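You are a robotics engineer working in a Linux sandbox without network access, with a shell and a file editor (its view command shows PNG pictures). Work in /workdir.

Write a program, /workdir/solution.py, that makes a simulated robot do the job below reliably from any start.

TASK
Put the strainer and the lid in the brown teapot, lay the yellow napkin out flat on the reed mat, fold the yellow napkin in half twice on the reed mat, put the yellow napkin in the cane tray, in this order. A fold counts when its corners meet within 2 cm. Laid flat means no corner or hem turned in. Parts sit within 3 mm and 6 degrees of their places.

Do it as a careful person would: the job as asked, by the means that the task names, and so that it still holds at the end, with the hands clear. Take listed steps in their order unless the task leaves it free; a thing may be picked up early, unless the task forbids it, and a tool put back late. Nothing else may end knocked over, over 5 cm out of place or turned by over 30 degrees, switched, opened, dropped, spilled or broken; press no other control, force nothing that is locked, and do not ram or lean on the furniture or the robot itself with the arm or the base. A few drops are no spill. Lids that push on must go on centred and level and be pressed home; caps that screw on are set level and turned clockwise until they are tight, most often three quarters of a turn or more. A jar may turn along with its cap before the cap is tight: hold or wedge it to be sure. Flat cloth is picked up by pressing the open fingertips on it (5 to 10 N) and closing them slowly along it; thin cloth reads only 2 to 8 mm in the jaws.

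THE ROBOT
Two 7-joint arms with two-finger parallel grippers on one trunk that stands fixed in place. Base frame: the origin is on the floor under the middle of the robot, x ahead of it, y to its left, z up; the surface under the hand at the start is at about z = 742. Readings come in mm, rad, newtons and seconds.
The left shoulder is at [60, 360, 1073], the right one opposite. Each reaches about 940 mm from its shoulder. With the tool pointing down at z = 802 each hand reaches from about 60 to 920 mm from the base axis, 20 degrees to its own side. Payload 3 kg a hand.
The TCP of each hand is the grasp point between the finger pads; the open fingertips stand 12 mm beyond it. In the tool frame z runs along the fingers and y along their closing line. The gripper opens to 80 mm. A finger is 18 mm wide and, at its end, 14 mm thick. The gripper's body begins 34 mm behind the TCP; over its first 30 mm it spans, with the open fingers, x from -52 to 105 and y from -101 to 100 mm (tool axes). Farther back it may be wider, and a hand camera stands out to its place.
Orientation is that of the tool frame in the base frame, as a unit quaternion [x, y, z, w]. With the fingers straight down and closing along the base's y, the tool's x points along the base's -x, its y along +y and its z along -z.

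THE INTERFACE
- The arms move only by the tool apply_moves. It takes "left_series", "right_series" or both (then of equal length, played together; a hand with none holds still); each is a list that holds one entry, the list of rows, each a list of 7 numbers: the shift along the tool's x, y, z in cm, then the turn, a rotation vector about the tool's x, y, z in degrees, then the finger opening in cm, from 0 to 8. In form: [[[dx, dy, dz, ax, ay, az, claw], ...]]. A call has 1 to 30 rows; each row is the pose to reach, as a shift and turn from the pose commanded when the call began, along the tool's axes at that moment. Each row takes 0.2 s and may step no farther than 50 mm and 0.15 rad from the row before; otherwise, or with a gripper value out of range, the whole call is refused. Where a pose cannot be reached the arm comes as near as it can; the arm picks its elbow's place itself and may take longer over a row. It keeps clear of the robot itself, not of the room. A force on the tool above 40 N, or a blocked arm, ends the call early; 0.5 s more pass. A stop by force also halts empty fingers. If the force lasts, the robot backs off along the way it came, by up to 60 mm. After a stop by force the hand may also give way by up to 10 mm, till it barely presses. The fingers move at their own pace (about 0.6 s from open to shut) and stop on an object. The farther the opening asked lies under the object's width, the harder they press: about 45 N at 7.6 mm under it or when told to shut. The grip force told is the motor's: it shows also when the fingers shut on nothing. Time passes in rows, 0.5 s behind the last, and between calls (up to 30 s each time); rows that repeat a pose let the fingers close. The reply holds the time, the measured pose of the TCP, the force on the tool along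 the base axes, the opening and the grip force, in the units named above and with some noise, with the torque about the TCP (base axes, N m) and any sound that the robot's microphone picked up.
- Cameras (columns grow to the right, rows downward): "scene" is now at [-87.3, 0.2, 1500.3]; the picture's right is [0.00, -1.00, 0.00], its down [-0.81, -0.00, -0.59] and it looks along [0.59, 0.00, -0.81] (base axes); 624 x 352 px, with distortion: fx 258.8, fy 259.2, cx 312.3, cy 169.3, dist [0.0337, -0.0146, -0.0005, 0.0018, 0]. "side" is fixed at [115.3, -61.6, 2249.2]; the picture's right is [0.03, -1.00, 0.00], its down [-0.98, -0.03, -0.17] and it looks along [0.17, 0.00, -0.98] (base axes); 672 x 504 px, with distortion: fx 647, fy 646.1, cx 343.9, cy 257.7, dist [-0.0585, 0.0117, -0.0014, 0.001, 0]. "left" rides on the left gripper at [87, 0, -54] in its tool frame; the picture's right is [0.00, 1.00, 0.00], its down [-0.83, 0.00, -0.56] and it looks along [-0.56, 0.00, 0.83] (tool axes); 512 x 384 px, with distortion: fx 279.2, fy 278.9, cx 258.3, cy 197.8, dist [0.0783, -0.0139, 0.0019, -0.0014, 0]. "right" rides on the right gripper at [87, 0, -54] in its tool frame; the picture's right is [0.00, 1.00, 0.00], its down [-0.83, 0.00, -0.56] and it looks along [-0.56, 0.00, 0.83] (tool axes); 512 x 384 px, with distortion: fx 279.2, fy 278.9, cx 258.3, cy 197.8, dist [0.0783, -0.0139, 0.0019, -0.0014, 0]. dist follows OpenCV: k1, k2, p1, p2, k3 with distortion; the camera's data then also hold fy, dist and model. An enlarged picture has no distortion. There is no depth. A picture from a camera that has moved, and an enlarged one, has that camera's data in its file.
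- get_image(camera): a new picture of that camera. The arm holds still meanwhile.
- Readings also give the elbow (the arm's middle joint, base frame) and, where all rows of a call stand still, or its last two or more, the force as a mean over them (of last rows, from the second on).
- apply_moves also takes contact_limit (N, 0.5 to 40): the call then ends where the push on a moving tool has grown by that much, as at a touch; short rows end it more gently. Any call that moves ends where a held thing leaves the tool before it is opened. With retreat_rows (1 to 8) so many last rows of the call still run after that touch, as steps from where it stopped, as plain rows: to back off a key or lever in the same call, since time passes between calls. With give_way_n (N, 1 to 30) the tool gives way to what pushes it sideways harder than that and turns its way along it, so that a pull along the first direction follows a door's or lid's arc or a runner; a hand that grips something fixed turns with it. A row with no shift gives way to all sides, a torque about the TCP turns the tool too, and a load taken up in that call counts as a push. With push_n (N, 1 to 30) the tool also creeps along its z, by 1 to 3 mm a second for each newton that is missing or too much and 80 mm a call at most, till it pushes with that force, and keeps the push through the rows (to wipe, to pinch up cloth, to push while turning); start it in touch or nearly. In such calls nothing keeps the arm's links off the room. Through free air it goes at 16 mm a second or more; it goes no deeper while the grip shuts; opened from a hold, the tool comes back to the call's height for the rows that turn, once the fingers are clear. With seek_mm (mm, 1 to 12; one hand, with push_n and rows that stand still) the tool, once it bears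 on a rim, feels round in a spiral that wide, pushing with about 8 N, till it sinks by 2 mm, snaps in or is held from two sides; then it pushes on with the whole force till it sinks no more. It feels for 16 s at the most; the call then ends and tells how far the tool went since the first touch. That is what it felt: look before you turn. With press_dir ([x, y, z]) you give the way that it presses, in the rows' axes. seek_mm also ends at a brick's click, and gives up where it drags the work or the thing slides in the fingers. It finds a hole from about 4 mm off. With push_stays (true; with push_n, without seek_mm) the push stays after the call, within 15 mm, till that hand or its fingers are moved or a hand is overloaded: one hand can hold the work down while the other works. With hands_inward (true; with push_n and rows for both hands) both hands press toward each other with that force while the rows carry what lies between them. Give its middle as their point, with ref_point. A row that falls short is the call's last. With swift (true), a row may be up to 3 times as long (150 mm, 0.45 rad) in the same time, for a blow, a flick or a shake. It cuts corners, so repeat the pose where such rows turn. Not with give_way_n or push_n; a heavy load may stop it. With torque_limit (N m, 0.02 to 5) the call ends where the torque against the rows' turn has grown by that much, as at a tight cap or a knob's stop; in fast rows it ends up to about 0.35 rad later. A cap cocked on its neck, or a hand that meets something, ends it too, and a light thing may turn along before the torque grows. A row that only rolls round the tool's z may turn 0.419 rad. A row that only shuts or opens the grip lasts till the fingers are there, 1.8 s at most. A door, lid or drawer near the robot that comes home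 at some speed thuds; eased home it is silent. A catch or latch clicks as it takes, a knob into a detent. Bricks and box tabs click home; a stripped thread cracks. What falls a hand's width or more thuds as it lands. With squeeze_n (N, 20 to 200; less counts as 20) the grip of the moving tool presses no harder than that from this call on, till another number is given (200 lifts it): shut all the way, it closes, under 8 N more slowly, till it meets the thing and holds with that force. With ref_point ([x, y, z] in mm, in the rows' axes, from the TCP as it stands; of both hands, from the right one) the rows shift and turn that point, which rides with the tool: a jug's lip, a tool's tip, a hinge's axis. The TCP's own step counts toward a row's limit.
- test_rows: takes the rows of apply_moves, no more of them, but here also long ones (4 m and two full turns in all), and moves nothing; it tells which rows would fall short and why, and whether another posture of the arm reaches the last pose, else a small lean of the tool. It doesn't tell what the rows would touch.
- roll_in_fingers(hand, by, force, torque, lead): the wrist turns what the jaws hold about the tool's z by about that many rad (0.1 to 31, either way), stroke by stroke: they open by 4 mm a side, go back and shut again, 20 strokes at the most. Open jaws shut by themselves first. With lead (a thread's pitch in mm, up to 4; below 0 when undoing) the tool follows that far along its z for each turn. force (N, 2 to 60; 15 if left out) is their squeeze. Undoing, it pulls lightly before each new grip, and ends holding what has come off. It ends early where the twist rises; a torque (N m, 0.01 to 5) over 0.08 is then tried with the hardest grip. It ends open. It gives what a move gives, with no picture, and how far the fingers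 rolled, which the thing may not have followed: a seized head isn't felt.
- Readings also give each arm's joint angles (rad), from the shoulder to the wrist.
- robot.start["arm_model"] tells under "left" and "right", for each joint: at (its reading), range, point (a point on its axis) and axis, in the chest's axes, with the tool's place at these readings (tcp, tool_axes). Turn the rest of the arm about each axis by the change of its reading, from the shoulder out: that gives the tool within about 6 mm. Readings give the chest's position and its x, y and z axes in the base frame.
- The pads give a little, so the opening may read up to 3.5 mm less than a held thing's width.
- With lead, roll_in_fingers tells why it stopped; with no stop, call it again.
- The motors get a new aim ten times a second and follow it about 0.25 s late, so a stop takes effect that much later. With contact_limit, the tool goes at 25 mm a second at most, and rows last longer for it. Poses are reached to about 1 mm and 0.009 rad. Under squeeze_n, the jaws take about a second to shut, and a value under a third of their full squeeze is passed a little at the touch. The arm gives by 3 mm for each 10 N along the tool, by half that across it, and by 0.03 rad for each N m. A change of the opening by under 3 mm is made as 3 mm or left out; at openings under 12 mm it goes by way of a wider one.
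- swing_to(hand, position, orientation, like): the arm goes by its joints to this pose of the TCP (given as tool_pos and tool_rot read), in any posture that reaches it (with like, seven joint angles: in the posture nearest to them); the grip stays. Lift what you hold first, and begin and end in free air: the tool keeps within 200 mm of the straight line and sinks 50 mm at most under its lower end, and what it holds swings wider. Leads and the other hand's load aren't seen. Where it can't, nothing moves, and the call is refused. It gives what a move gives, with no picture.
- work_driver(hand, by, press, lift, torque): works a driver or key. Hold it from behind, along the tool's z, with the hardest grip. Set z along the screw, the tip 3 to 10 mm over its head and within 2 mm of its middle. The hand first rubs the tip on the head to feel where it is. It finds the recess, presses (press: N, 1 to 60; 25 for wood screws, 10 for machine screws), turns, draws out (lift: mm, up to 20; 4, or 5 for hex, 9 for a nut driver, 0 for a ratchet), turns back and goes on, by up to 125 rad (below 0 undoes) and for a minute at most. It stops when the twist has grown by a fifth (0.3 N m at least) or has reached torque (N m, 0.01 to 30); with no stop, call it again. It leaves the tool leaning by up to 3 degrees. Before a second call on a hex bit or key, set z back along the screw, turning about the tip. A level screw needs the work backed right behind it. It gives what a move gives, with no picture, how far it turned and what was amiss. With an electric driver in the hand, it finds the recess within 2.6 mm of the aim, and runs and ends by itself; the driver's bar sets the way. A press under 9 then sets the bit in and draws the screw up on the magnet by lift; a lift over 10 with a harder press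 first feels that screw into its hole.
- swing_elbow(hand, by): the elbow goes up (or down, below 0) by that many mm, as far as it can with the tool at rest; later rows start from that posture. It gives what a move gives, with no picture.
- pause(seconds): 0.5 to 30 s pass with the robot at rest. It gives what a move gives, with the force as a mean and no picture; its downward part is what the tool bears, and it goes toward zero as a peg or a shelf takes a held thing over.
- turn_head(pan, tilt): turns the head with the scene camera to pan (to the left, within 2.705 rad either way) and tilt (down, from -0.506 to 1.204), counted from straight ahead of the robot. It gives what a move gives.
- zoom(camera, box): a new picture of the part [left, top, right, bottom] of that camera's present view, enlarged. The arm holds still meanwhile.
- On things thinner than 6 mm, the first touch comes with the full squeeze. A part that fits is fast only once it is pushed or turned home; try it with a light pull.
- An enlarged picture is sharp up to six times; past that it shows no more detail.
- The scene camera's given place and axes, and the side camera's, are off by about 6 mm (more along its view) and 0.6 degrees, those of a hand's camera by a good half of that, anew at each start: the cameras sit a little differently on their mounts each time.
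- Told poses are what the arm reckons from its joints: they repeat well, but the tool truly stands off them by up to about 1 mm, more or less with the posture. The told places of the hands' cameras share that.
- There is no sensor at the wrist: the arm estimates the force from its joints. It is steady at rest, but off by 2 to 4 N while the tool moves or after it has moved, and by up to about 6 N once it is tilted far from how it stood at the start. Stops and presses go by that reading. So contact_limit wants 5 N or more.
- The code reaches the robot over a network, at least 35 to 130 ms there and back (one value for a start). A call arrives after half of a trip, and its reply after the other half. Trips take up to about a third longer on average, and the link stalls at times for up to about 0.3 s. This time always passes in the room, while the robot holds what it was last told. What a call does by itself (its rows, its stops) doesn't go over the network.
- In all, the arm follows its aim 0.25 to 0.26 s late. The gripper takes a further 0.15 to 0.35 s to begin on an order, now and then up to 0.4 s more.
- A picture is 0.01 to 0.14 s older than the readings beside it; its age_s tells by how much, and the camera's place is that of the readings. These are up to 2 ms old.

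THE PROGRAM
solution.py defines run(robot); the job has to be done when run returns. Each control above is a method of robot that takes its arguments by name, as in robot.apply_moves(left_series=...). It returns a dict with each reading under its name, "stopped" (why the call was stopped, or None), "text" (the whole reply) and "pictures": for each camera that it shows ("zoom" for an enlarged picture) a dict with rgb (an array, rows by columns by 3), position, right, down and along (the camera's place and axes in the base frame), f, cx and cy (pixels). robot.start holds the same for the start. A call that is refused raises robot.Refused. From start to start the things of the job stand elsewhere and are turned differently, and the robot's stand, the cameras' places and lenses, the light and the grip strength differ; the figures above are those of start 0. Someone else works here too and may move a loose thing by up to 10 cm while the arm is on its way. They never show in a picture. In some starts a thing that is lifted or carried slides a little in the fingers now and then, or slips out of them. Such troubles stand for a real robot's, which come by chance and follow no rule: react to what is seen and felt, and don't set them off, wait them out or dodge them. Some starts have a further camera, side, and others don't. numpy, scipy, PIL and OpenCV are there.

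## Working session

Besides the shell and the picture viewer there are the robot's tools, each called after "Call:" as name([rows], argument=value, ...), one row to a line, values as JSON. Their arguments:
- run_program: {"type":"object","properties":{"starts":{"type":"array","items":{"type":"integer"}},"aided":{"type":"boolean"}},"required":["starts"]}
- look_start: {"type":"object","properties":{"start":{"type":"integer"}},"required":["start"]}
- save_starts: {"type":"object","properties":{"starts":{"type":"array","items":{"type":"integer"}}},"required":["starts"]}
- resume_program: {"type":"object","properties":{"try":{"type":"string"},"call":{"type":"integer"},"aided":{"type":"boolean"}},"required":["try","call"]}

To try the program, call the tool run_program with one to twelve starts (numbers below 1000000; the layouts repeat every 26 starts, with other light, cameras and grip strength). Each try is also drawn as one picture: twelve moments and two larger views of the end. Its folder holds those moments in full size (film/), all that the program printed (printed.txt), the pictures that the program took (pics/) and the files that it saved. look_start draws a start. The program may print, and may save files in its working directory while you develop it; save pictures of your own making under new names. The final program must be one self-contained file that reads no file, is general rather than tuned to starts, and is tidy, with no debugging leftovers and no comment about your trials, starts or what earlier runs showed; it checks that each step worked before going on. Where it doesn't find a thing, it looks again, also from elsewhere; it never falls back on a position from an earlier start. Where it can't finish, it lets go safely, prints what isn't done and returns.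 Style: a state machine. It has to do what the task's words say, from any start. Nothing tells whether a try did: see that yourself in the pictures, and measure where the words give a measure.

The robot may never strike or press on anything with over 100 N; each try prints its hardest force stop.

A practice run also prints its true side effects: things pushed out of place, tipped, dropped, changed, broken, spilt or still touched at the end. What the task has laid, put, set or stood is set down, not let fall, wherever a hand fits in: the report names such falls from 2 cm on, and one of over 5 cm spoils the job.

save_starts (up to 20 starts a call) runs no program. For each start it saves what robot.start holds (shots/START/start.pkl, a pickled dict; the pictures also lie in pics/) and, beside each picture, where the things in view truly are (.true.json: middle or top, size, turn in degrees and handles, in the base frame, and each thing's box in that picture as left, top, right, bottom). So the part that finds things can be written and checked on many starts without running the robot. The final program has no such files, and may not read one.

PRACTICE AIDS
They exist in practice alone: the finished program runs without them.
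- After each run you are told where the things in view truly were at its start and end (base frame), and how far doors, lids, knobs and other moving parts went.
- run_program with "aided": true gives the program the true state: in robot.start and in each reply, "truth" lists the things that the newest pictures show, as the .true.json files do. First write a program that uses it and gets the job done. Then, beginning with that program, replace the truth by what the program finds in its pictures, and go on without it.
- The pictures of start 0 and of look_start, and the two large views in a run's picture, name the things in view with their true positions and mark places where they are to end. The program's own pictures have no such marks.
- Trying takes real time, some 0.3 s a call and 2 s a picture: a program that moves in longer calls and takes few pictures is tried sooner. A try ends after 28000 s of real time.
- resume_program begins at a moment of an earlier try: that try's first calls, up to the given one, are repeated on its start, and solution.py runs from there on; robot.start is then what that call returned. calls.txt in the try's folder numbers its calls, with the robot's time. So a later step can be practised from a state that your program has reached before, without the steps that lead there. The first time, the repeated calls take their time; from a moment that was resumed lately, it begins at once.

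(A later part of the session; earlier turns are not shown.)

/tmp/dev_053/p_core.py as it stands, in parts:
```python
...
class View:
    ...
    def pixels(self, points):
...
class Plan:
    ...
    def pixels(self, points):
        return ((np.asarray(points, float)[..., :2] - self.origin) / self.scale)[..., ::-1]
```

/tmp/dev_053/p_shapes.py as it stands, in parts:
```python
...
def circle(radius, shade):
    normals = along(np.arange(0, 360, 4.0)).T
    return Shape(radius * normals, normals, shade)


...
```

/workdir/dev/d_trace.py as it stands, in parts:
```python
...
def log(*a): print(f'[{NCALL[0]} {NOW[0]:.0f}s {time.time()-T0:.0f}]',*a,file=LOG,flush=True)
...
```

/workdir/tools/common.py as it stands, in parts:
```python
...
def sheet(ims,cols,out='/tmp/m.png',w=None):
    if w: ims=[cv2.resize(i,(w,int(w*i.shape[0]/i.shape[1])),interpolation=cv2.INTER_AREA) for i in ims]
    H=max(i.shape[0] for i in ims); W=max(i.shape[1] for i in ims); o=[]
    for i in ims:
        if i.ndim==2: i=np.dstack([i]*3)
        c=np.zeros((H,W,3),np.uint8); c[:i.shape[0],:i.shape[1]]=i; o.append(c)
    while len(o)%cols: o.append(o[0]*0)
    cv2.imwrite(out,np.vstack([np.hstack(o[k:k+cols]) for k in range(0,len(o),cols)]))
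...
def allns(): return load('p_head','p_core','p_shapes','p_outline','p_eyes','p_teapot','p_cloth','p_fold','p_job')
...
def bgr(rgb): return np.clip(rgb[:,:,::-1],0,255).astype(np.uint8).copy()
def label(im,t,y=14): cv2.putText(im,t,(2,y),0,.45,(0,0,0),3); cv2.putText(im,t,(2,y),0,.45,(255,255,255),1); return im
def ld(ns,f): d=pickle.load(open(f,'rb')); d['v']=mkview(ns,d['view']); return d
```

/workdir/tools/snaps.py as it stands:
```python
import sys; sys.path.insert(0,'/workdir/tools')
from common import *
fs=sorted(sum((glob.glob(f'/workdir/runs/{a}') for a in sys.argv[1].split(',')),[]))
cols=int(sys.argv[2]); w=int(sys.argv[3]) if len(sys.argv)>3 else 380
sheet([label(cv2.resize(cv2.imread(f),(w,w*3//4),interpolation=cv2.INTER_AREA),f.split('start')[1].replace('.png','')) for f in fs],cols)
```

View /tmp/m.png

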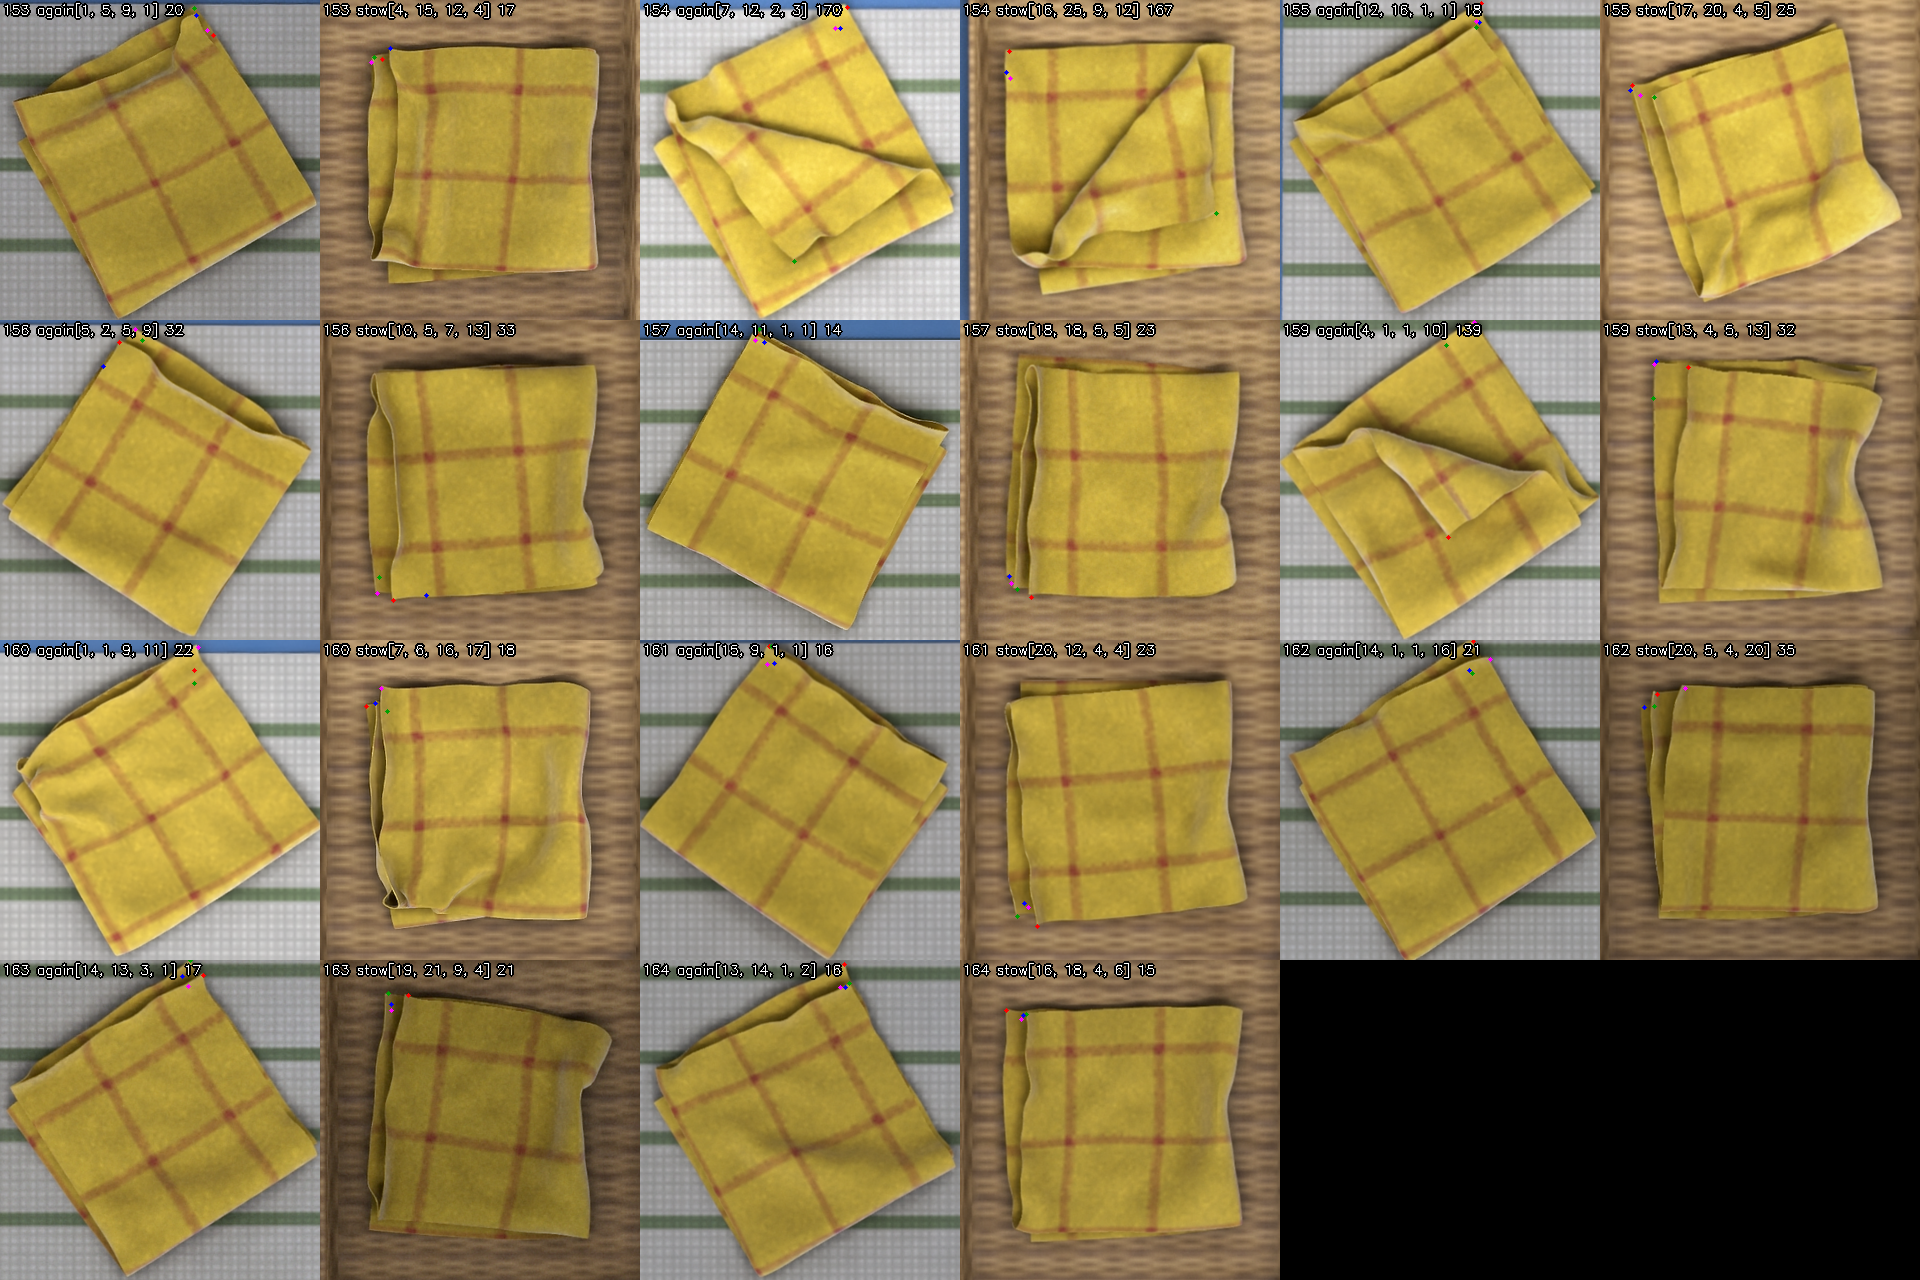

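```bash
cd /workdir; cat > tools/lifts.py <<'E'
import sys,json; sys.path.insert(0,'/workdir/tools')
from common import *
ns=allns(); ims=[]
for run in sys.argv[1].split(','):
  for r in sorted(glob.glob(f'/workdir/runs/{run}_*')):
    Qs=[(int(l[1:].split()[0]),np.array(json.loads(l.split('QUAD')[1]))) for l in open(r+'/log.txt') if ' QUAD ' in l]
    for f in sorted(glob.glob(r+'/v*lift_*.pkl')):
        d=ld(ns,f); n=int(f.split('/v')[-1][:4]); Q=[q for k,q in Qs if k<n][-1]; h=f.split('_')[-1][:-4]
        tip=Q[3 if h=='left' else 0]; fw=ns['unit'](Q[1:3].sum(0)-Q[[0,3]].sum(0)); inw=ns['unit'](Q[0 if h=='left' else 3]-tip)
        v=d['v']; im=bgr(v.rgb); Cn=np.array(d['truth']['yellow napkin']['own_corners'],float); Cn=Cn[np.linalg.norm(Cn[:,:2]-tip,axis=1)<70]
        for a in (5,10,15,20,30):
            for b in (6,14,24,40):
                u=v.pixels(ns['at'](tip+a*fw+b*inw,743)); cv2.circle(im,tuple(map(int,u)),2,(255,0,0),-1)
        for c in Cn: cv2.circle(im,tuple(map(int,v.pixels(c))),4,(0,0,255),-1)
        im=cv2.resize(im,(320,240),interpolation=cv2.INTER_AREA); label(im,r.split('start')[1]+' '+h+str([round(c[2]-742) for c in Cn])); ims.append(im)
sheet(ims,6)
E
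python3 tools/lifts.py 067
```

```text
(no output)
```

View /tmp/m.png

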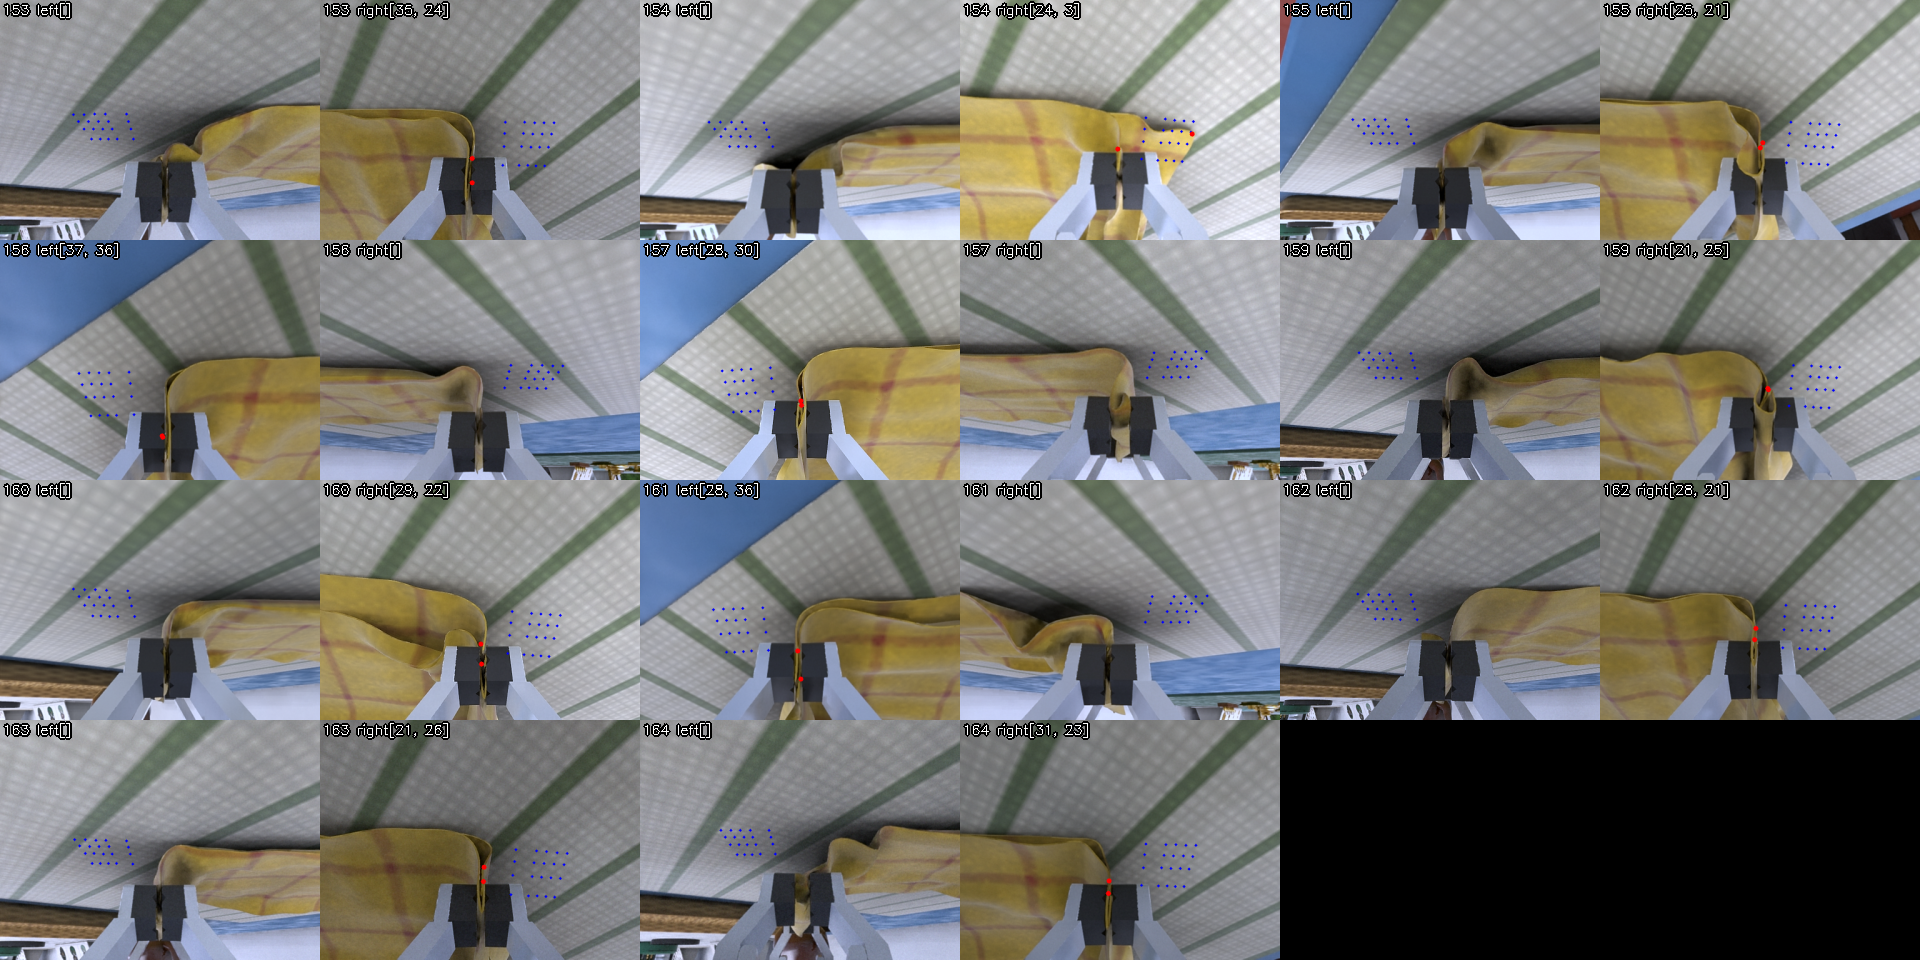

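```bash
cd /workdir; python3 tools/stages.py 067; grep -h "VARIANT\|OWN" runs/07[3-5]*/log.txt | cut -c1-150
```

```text
fold_once
153 V o [1.9, 2.2] len (280,289,284,296) | R tip (-0,-10,-12) drag (3,3) sw (2,2) err (-11,2,11) | L tip (1,4,4) drag (1,1) sw (-3,0) err (2,-5,7)
154 V o [2.0, 2.0] len (297,288,295,292) | R tip (-1,-16,-12) drag (-5,-0) sw (-1,2) err (4,0,10) | L tip (1,11,-12) drag (5,-1) sw (-3,-0) err (-7,2,4)
155 V o [1.7, 2.2] len (288,290,293,288) | R tip (-1,-17,-13) drag (-0,3) sw (-4,1) err (2,-7,12) | L tip (-0,-2,7) drag (-1,2) sw (-3,-2) err (3,-5,4)
156 V o [1.9, 2.2] len (291,292,267,291) | R tip (0,18,-12) drag (5,-1) sw (-4,-2) err (9,30,2) | L tip (-0,13,-10) drag (-1,-4) sw (-2,0) err (-4,1,8)
157 V o [2.0, 2.0] len (287,285,289,286) | R tip (-0,-7,7) drag (2,0) sw (-2,1) err (-3,-0,1) | L tip (0,9,-12) drag (1,-1) sw (0,-1) err (0,0,12)
159 V o [2.0, 2.0] len (294,296,293,292) | R tip (0,-11,-13) drag (-3,-0) sw (-7,-0) err (-0,2,11) | L tip (0,15,8) drag (1,1) sw (-1,-1) err (22,-9,4)
160 V o [1.8, 1.8] len (285,279,271,291) | R tip (0,-16,-3) drag (0,0) sw (0,2) err (-6,3,4) | L tip (-0,-3,3) drag (2,-1) sw (1,-1) err (-2,-10,4)
161 V o [1.9, 1.9] len (294,294,295,293) | R tip (0,-13,-1) drag (-6,1) sw (-2,1) err (-3,-4,2) | L tip (1,12,-13) drag (6,-2) sw (-1,-0) err (-9,-2,12)
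162 V o [2.0, 2.2] len (290,285,295,293) | R tip (-1,-6,-1) drag (2,-0) sw (-4,0) err (-1,-1,7) | L tip (-1,-3,6) drag (4,-0) sw (1,-1) err (2,-5,0)
163 V o [2.0, 2.2] len (296,283,293,289) | R tip (1,-11,-13) drag (-0,1) sw (-2,2) err (-2,1,10) | L tip (-0,14,-10) drag (5,-2) sw (-0,1) err (-1,7,11)
164 V o [1.9, 1.9] len (290,294,291,290) | R tip (1,-12,-11) drag (3,3) sw (-3,0) err (-1,-1,7) | L tip (0,15,-11) drag (2,-2) sw (-2,1) err (-8,1,12)
fold_again
153 V o [2.6, 2.9] R pre (-3,-11,-11) (-6,-1,7) tips (-0,-8,-9) (-0,-6,2) drag (-8,3) (-9,3) end (12,3,8) (18,0,4) (-2,-1,0)
154 V o [2.3, 2.6] R pre (-0,4,-10) (-2,-7,-4) tips (-40,-0,-32) (1,-10,-11) drag (-1,-2) (-2,-5) end (-116,105,10) (7,-12,4) (-1,-1,-0)
155 V o [2.5, 3.1] R pre (-7,-1,12) (-4,-3,5) tips (-1,-19,-9) (-0,-11,-13) drag (4,3) (-0,-2) end (5,-6,11) (-7,6,15) (1,1,0)
156 V o [2.6, 3.1] L pre (-2,-4,9) (-29,9,3) tips (-0,10,2) (-0,12,3) drag (4,1) (6,-3) end (16,1,6) (5,6,2) (-15,6,2)
157 V o [3.5, 7.8] L pre (-0,-1,12) (-1,4,1) tips (1,16,-4) (1,11,-6) drag (5,2) (7,1) end (4,2,10) (-1,2,13) (-1,3,0)
159 V o [3.6, 8.4] R pre (-3,-1,-10) (-7,-23,3) tips (-2,-11,-13) (-2,-15,-9) drag (5,2) (1,1) end (-106,80,3) (-0,-10,9) (-1,-12,0)
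160 V o [2.4, 2.8] R pre (-1,-7,-4) (-10,2,4) tips (0,-7,-11) (-0,-3,-4) drag (1,10) (-1,7) end (12,-10,10) (14,-1,8) (-4,3,0)
161 V o [3.0, 2.3] L pre (-3,10,-12) (-4,3,-2) tips (0,8,-6) (1,1,2) drag (2,-6) (0,-6) end (5,5,14) (7,4,8) (-2,2,0)
162 V o [2.5, 2.5] R pre (-1,2,7) (-6,-1,0) tips (-0,-14,-6) (-1,-13,-13) drag (-3,5) (-4,4) end (11,-9,13) (-6,-12,15) (-1,-0,0)
163 V o [2.6, 3.3] R pre (-2,-3,-9) (-7,-1,-11) tips (0,-16,-12) (0,-14,-7) drag (2,6) (2,3) end (-6,-8,12) (6,-7,11) (-4,-0,-1)
164 V o [7.0, 2.7] R pre (-2,1,8) (-1,-7,-12) tips (0,-10,-4) (0,-6,-12) drag (-0,7) (-1,4) end (9,-6,12) (-4,-2,12) (-1,-1,-0)
[1 297s 2] VARIANT aside=45
[2 300s 4] OWN start [5 2 4] [0 0 1] [-8  3  9] [-2  1 14] 3D 14 54.8
[4 306s 22] OWN shut [-8 13  4] [0 0 1] [-21  19  22] [-20  16  23] 3D 36 6.9
[5 308s 27] OWN lift [-11  10  26] [ 0  0 20] [-17  14  46] [-16  10  47] 3D 34 2.6
[7 312s 43] OWN tow8 [-12   9  69] [ 0  0 69] [-19  15  89] [-19  10  91] 3D 31 2.6
[11 316s 56] OWN tow10 [-8  4 69] [ 0  0 65] [-15  10  89] [-15   5  91] 3D 30 2.6
[13 318s 67] OWN tow13 [-5  1  9] [0 0 4] [-12   9  29] [-13   4  31] 3D 30 2.6
[15 321s 77] OWN opened [ 4 -5  4] [0 0 4] [-1  3 28] [-2 -1 28] 3D 26 23.8
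[17 324s 83] OWN down [ 5 -6  5] [0 0 3] [-4  2 27] [-6 -3 28] 3D 26 3.6
[18 329s 104] OWN stroked [ 1 -2  4] [0 0 3] [11 -1 23] [10 -6 22] 3D 23 73.9
[19 330s 105] OWN away [ 1 -2  4] [0 0 3] [11 -1 23] [10 -6 22] 3D 23 73.9
[1 297s 1] VARIANT stow2(j,release='x',pics=False,strokes=((8,45,-1),(-25,45,-1)))
[2 300s 4] OWN start [5 2 4] [0 0 1] [-8  3  9] [-2  1 14] 3D 14 48.8
[4 307s 23] OWN shut [5 1 4] [0 0 1] [-7  3  9] [-1  1 14] 3D 14 10.2
[5 308s 28] OWN lift [5 2 4] [0 0 1] [-10   2   9] [-3  0 14] 3D 16 8.9
[6 313s 46] OWN tow8 [5 1 3] [0 0 1] [-10   5   3] [-2  0 13] 3D 16 6.3
[7 314s 51] OWN tow9 [5 2 3] [0 0 1] [-11   5   3] [-2  1 13] 3D 16 6.3
[8 316s 57] OWN tow10 [6 2 6] [0 0 2] [-5  6 23] [ 7  0 21] 3D 22 6.3
[9 317s 62] OWN tow11 [ 0  1 14] [0 0 6] [-14   5  12] [-7 -1 19] 3D 16 6.3
[10 318s 67] OWN tow12 [1 2 8] [0 0 4] [-16   6  12] [-8  0 18] 3D 19 6.3
[11 319s 74] OWN tow13 [2 2 8] [0 0 4] [-16   5  12] [-8  0 18] 3D 19 6.3
[12 321s 78] OWN opened [2 2 8] [0 0 4] [-16   5  12] [-8  0 18] 3D 19 24.1
[13 323s 80] OWN away [2 2 8] [0 0 4] [-16   5  12] [-8  0 18] 3D 19 24.1
[15 326s 87] OWN down [1 2 8] [0 0 3] [-20   7  13] [-8 -1 19] 3D 23 4.3
[16 330s 102] OWN stroked [2 2 9] [0 0 3] [-19   7  13] [-8 -1 19] 3D 23 76.2
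[17 332s 107] OWN up [2 2 9] [0 0 4] [-19   8  12] [-8  0 19] 3D 22 75.9
[19 335s 115] OWN down [2 2 8] [0 0 3] [-18   7  12] [-8  0 19] 3D 21 3.0
[20 340s 133] OWN stroked [2 2 6] [0 0 3] [-17   6   7] [-2  0 13] 3D 19 74.2
[21 342s 138] OWN up [2 2 8] [0 0 4] [-17   6  12] [-8 -1 19] 3D 20 76.9
[1 297s 2] VARIANT stow3(j,sdip=-2.5,bite=50)
[2 300s 5] OWN start [5 2 4] [0 0 1] [-8  3  9] [-2  1 14] 3D 14 58.7
[4 306s 29] OWN shut [10  0  8] [0 0 6] [-13   9  19] [-18   2  27] 3D 34 6.6
[5 308s 37] OWN lift [ 9  1 30] [ 0  0 31] [-7 10 47] [-8  6 57] 3D 33 3.3
[7 312s 62] OWN tow8 [ 9  0 72] [ 0  0 72] [-8 10 88] [-12   6  95] 3D 32 3.0
[11 315s 82] OWN tow10 [ 9  0 72] [ 0  0 72] [-8 11 89] [-11   6  96] 3D 32 3.0
[13 318s 97] OWN tow13 [ 9  0 13] [ 0  0 13] [-15   7  21] [-11   5  39] 3D 33 3.0
[15 321s 115] OWN opened [9 6 4] [0 0 4] [-3 12 33] [ 5  8 30] 3D 32 23.8
[17 323s 122] OWN down [10  5  7] [0 0 3] [-1 10 26] [ 4  6 24] 3D 25 3.3
[18 328s 144] OWN stroked [11  5  5] [0 0 4] [ 9  8 15] [10  5 16] 3D 16 73.6
[19 330s 146] OWN away [11  5  5] [0 0 4] [ 9  8 15] [10  5 16] 3D 16 73.6
```

```bash
cd /workdir; cat tools/smoke.py | head -60; cat tools/sub.py; python3 tools/layers.py 067
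```

```text
# runs each cloth state once against a fake robot on saved looks, to catch crashes
import sys; sys.path.insert(0,'/workdir/tools')
from common import *
import os,time,traceback
from fake import Fake
ns={}; os.makedirs('/tmp/fk_start0',exist_ok=True); os.chdir('/tmp/fk_start0'); open('log.txt','w')
exec(compile(open('/workdir/solution.py').read(),'solution.py','exec'),ns); Plan,Outline=ns['Plan'],ns['Outline']
for f in sum((sorted(glob.glob(f'/workdir/runs/{a}*napkin.pkl')) for a in sys.argv[2:]),[]):
    d=ld(ns,f); st=int(re.findall(r'start(\d+)',f)[0])%26; j=ns['Job'](ns['Spy'](Fake(st,[f]))); ns['JOB'][0]=j; t=j.table
    t.mat,t.tray,t.pot,t.tray_yaw=d['mat'],d['tray'],d['pot'],d['tray_yaw']; t.find_tray=lambda:None
    j.napkin=o=t.napkin_in(d['v'],d['c'],280); j.see_napkin=lambda:o; j.napkin_at=o.middle; j.crease_side=np.array([1.,0]); j.quad=o.lengthwise(); j.folds=1; out=[]
    for n in sys.argv[1].split(','):
        try: r=getattr(j,n)(); out.append(f'{n}>{r and r.__name__}')
        except ns['Stuck'] as e: out.append(f'{n}:{e}')
    print(f[14:],d['truth']['yellow napkin']['lies_open'],*out)
def sub(p,*pairs):
    p=f'/workdir/dev/{p}.py'; s=open(p).read()
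    for a,b in pairs:
        assert s.count(a)==1,(p,a,s.count(a)); s=s.replace(a,b)
    open(p,'w').write(s)
def between(p,a,b,new):
    f=f'/workdir/dev/{p}.py'; s=open(f).read(); i=s.index(a); j=s.index(b,i) if b else len(s); open(f,'w').write(s[:i]+new+s[j:])
153 | done v (-5,15,10) u (2,1,-2) z (0,4,8) | scoo v (-3,16,9) u (1,1,-0) z (0,5,8) | stow v (-7,-3,-13) u (2,2,8) z (0,11,8) base moved (9) jaw 5.0 23.8 head 34
154 | done v (2,8,-115) u (-3,11,-106) z (1,5,10) | scoo v (3,9,-85) u (-4,9,-104) z (0,-3,45) | stow v (-3,-3,-134) u (-4,13,-90) z (3,7,16) base moved (11) jaw 8.7 23.8 head 32
155 | done v (2,6,-6) u (-1,5,-7) z (0,11,15) | scoo v (2,7,-8) u (-3,2,-8) z (0,12,15) | stow v (-7,-4,-18) u (-4,1,-7) z (1,13,16) base moved (18) jaw 3.1 24.1 head 34
156 | done v (-29,1,-10) u (12,7,11) z (3,7,3) | scoo v (-31,1,-8) u (8,7,10) z (4,8,5) | stow v (-31,0,-10) u (11,9,14) z (2,8,5) base moved (7) jaw 4.1 23.8 head -34
157 | done v (2,5,1) u (-6,-0,-1) z (0,10,13) | scoo v (3,5,1) u (-5,1,1) z (1,12,14) | stow v (1,-6,-15) u (-4,2,7) z (0,13,13) base moved (6) jaw 2.7 23.8 head -33
159 | done v (-2,-1,-107) u (24,22,-69) z (0,9,3) | scoo v (-3,-2,-99) u (23,21,-80) z (0,9,25) | stow v (-2,-2,-24) u (24,21,19) z (1,9,9) base moved (8) jaw 4.0 24.0 head 34
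160 | done v (-7,11,9) u (-5,-1,7) z (0,8,10) | scoo v (-6,8,4) u (-5,-3,7) z (1,11,12) | stow v (-13,-7,-11) u (-3,1,10) z (-1,9,10) base moved (13) jaw 2.8 23.8 head 34
161 | done v (4,9,6) u (-4,2,3) z (0,8,14) | scoo v (4,8,-1) u (-4,2,4) z (0,9,15) | stow v (3,6,-8) u (-3,4,9) z (0,8,16) base moved (13) jaw 8.0 24.3 head -34
162 | done v (-3,9,-7) u (1,10,12) z (0,13,15) | scoo v (-3,8,-11) u (1,9,9) z (0,13,15) | stow v (-7,-11,-29) u (1,6,10) z (1,16,16) base moved (13) jaw 4.5 24.1 head 34
163 | done v (7,10,-3) u (-0,7,8) z (2,12,13) | scoo v (8,10,-0) u (0,7,8) z (2,13,13) | stow v (-1,-1,-13) u (3,8,7) z (5,17,15) base moved (9) jaw 2.9 24.0 head 33
164 | done v (2,10,-3) u (-3,5,1) z (1,12,13) | scoo v (2,10,-2) u (-3,4,-0) z (2,12,14) | stow v (1,9,-4) u (-3,1,-2) z (2,12,14) base moved (12) jaw 3.5 24.6 head 33
```

```bash
cd /workdir; grep -h "QUAD\|   fold \|tray" runs/059_start137/log.txt | cut -c1-200; for r in runs/067*; do grep -h "   mat\|QUAD" $r/log.txt | sed -n '1p;$p' | cut -c1-130; done; ls runs/075*; python3 tools/snaps.py 'runs/075*/s*.png' 3 600
```

```text
[1 258s 2]    QUAD [[397.4, 74.8], [655.0, -94.6], [724.2, 27.2], [479.5, 189.1]]
[9 286s 101]    fold check_fold [626.8   7.7] [-0.8  0.6]
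[16 296s 116]    tray [ 549.7 -371. ] 0 [547.0, -370.0, 751.0]
[9 14s 26]    mat [ 565.1 -169.4] [565.0, -170.0, 742.0] [-0.5  1.2  2.7  0.2 -0.2  0.2] [ 4.6  1.5 -2.5 -0.   0.1 -0.3]
[166 332s 958]    QUAD [[531.6, -284.1], [778.4, -119.4], [700.1, 3.8], [448.7, -166.9]]
[9 14s 23]    mat [ 565.7 -168.9] [565.0, -170.0, 742.0] [ 2.4 -0.   6.7 -0.2  0.  -0.2] [ 2.1  3.9 -1.5 -0.1 -0.2  0.2]
[172 327s 955]    QUAD [[529.8, -240.1], [778.6, -77.7], [711.0, 32.6], [445.3, -125.1]]
[12 18s 25]    mat [ 664.4 -269.5] [665.0, -270.0, 742.0] [ 0.6 -0.7  3.1  0.1 -0.3 -0.3] [ 1.4  0.8 -2.8  0.1 -0.1  0.1]
[155 297s 791]    QUAD [[533.1, -335.3], [778.9, -174.7], [699.9, -52.3], [450.1, -224.9]]
[9 13s 21]    mat [465.3 -20.3] [465.0, -20.0, 742.0] [-1.8 -3.3  0.8 -0.3  0.1  0.2] [ 0.9 -2.3  1.8 -0.2 -0.1 -0.2]
[265 511s 1393]    QUAD [[347.1, 70.2], [605.1, -92.6], [673.1, 17.1], [429.4, 189.2]]
[9 14s 20]    mat [465.2 -18.1] [465.0, -20.0, 742.0] [ 0.3  0.4 -1.8 -0.   0.2 -0. ] [ 0.7  3.  -0.4  0.   0.1  0.1]
[159 304s 907]    QUAD [[352.5, 78.1], [603.7, -91.1], [680.6, 32.3], [436.5, 185.4]]
[9 14s 21]    mat [ 716.  -120.1] [715.0, -120.0, 742.0] [ 1.1  0.5 -4.3 -0.2 -0.1  0.2] [ 1.9  3.  -2.6 -0.  -0.3 -0.4]
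[9 14s 21]    mat [ 716.  -120.1] [715.0, -120.0, 742.0] [ 1.1  0.5 -4.3 -0.2 -0.1  0.2] [ 1.9  3.  -2.6 -0.  -0.3 -0.4]
[9 14s 22]    mat [ 615.8 -120.6] [615.0, -120.0, 742.0] [-1.4  1.5 -0.5 -0.  -0.   0.2] [ 0.   0.5 -7.   0.1 -0.1 -0.2]
[158 284s 740]    QUAD [[539.2, -228.6], [780.6, -75.6], [697.1, 57.0], [452.3, -113.5]]
[9 14s 21]    mat [515.7 -19.8] [515.0, -20.0, 742.0] [-1.2  2.7  3.   0.   0.1 -0.1] [-0.  -1.2 -1.  -0.1 -0.2  0.1]
[209 428s 1178]    QUAD [[492.3, -177.1], [727.8, -12.8], [653.5, 106.7], [399.5, -65.3]]
[9 14s 22]    mat [515.1  80.6] [515.0, 80.0, 742.0] [ 1.9  0.4  0.5 -0.1 -0.  -0.3] [ 4.3  1.1  4.2 -0.  -0.1  0.3]
[206 418s 1273]    QUAD [[399.2, 174.6], [654.1, 5.9], [728.6, 129.7], [484.6, 293.1]]
[9 14s 20]    mat [ 615.6 -119.1] [615.0, -120.0, 742.0] [-1.6  2.3  3.5  0.2  0.1  0.1] [ 3.5  0.8 -0.9 -0.1 -0.3 -0.1]
[215 398s 1203]    QUAD [[533.8, -233.7], [779.6, -64.9], [705.3, 48.4], [448.9, -115.2]]
[9 14s 21]    mat [565.1 -18.9] [565.0, -20.0, 742.0] [ 1.1 -2.2 -4.3  0.1  0.   0.1] [-0.2  0.9  5.5 -0.3  0.  -0.1]
[190 391s 1191]    QUAD [[484.5, -175.3], [732.7, -15.6], [654.5, 106.0], [397.6, -60.9]]
[9 15s 27]    mat [ 614.9 -220.3] [615.0, -220.0, 742.0] [ -1.    1.5 -10.   -0.1   0.2  -0.1] [ 3.5  1.   2.6  0.1 -0.2  0.2]
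[149 258s 768]    QUAD [[534.7, -383.2], [777.9, -221.4], [704.0, -99.0], [452.4, -264.5]]
calls.txt
film
film.png
log.txt
pics
printed.txt
s006_lift_right.png
s010_tow8.png
s012_tow10.png
s014_tow13.png
s016_opened_right.png
s020_away_right.png
solution.pyTraceback (most recent call last):
  File "/workdir/tools/snaps.py", line 5, in <module>
    sheet([label(cv2.resize(cv2.imread(f),(w,w*3//4),interpolation=cv2.INTER_AREA),f.split('start')[1].replace('.png','')) for f in fs],cols)
    ~~~~~^^^^^^^^^^^^^^^^^^^^^^^^^^^^^^^^^^^^^^^^^^^^^^^^^^^^^^^^^^^^^^^^^^^^^^^^^^^^^^^^^^^^^^^^^^^^^^^^^^^^^^^^^^^^^^^^^^^^^^^^^^^^^^^^^^^^
  File "/workdir/tools/common.py", line 8, in sheet
    H=max(i.shape[0] for i in ims); W=max(i.shape[1] for i in ims); o=[]
ValueError: max() iterable argument is empty
```

View /tmp/m.png

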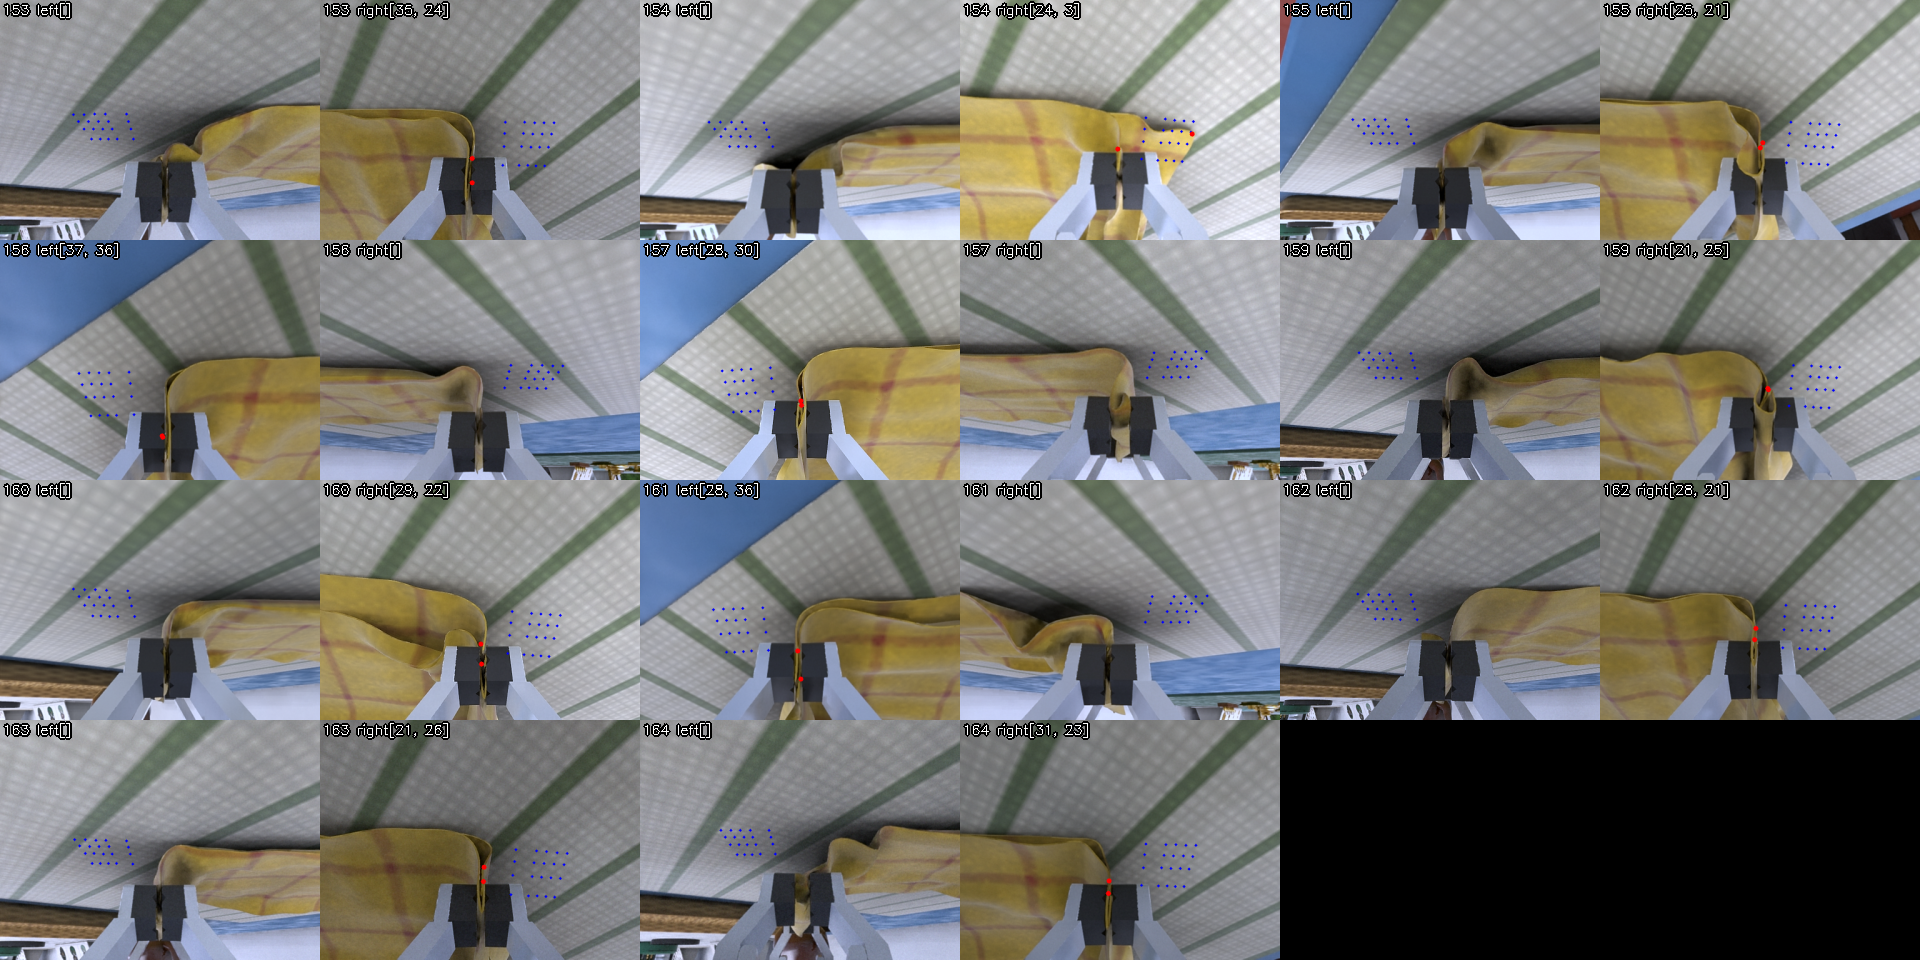

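```bash
cd /workdir; cat tools/snaps.py; python3 tools/snaps.py '075*/s0*.png' 3 560
```

```text
import sys; sys.path.insert(0,'/workdir/tools')
from common import *
fs=sorted(sum((glob.glob(f'/workdir/runs/{a}') for a in sys.argv[1].split(',')),[]))
cols=int(sys.argv[2]); w=int(sys.argv[3]) if len(sys.argv)>3 else 380
sheet([label(cv2.resize(cv2.imread(f),(w,w*3//4),interpolation=cv2.INTER_AREA),f.split('start')[1].replace('.png','')) for f in fs],cols)
```

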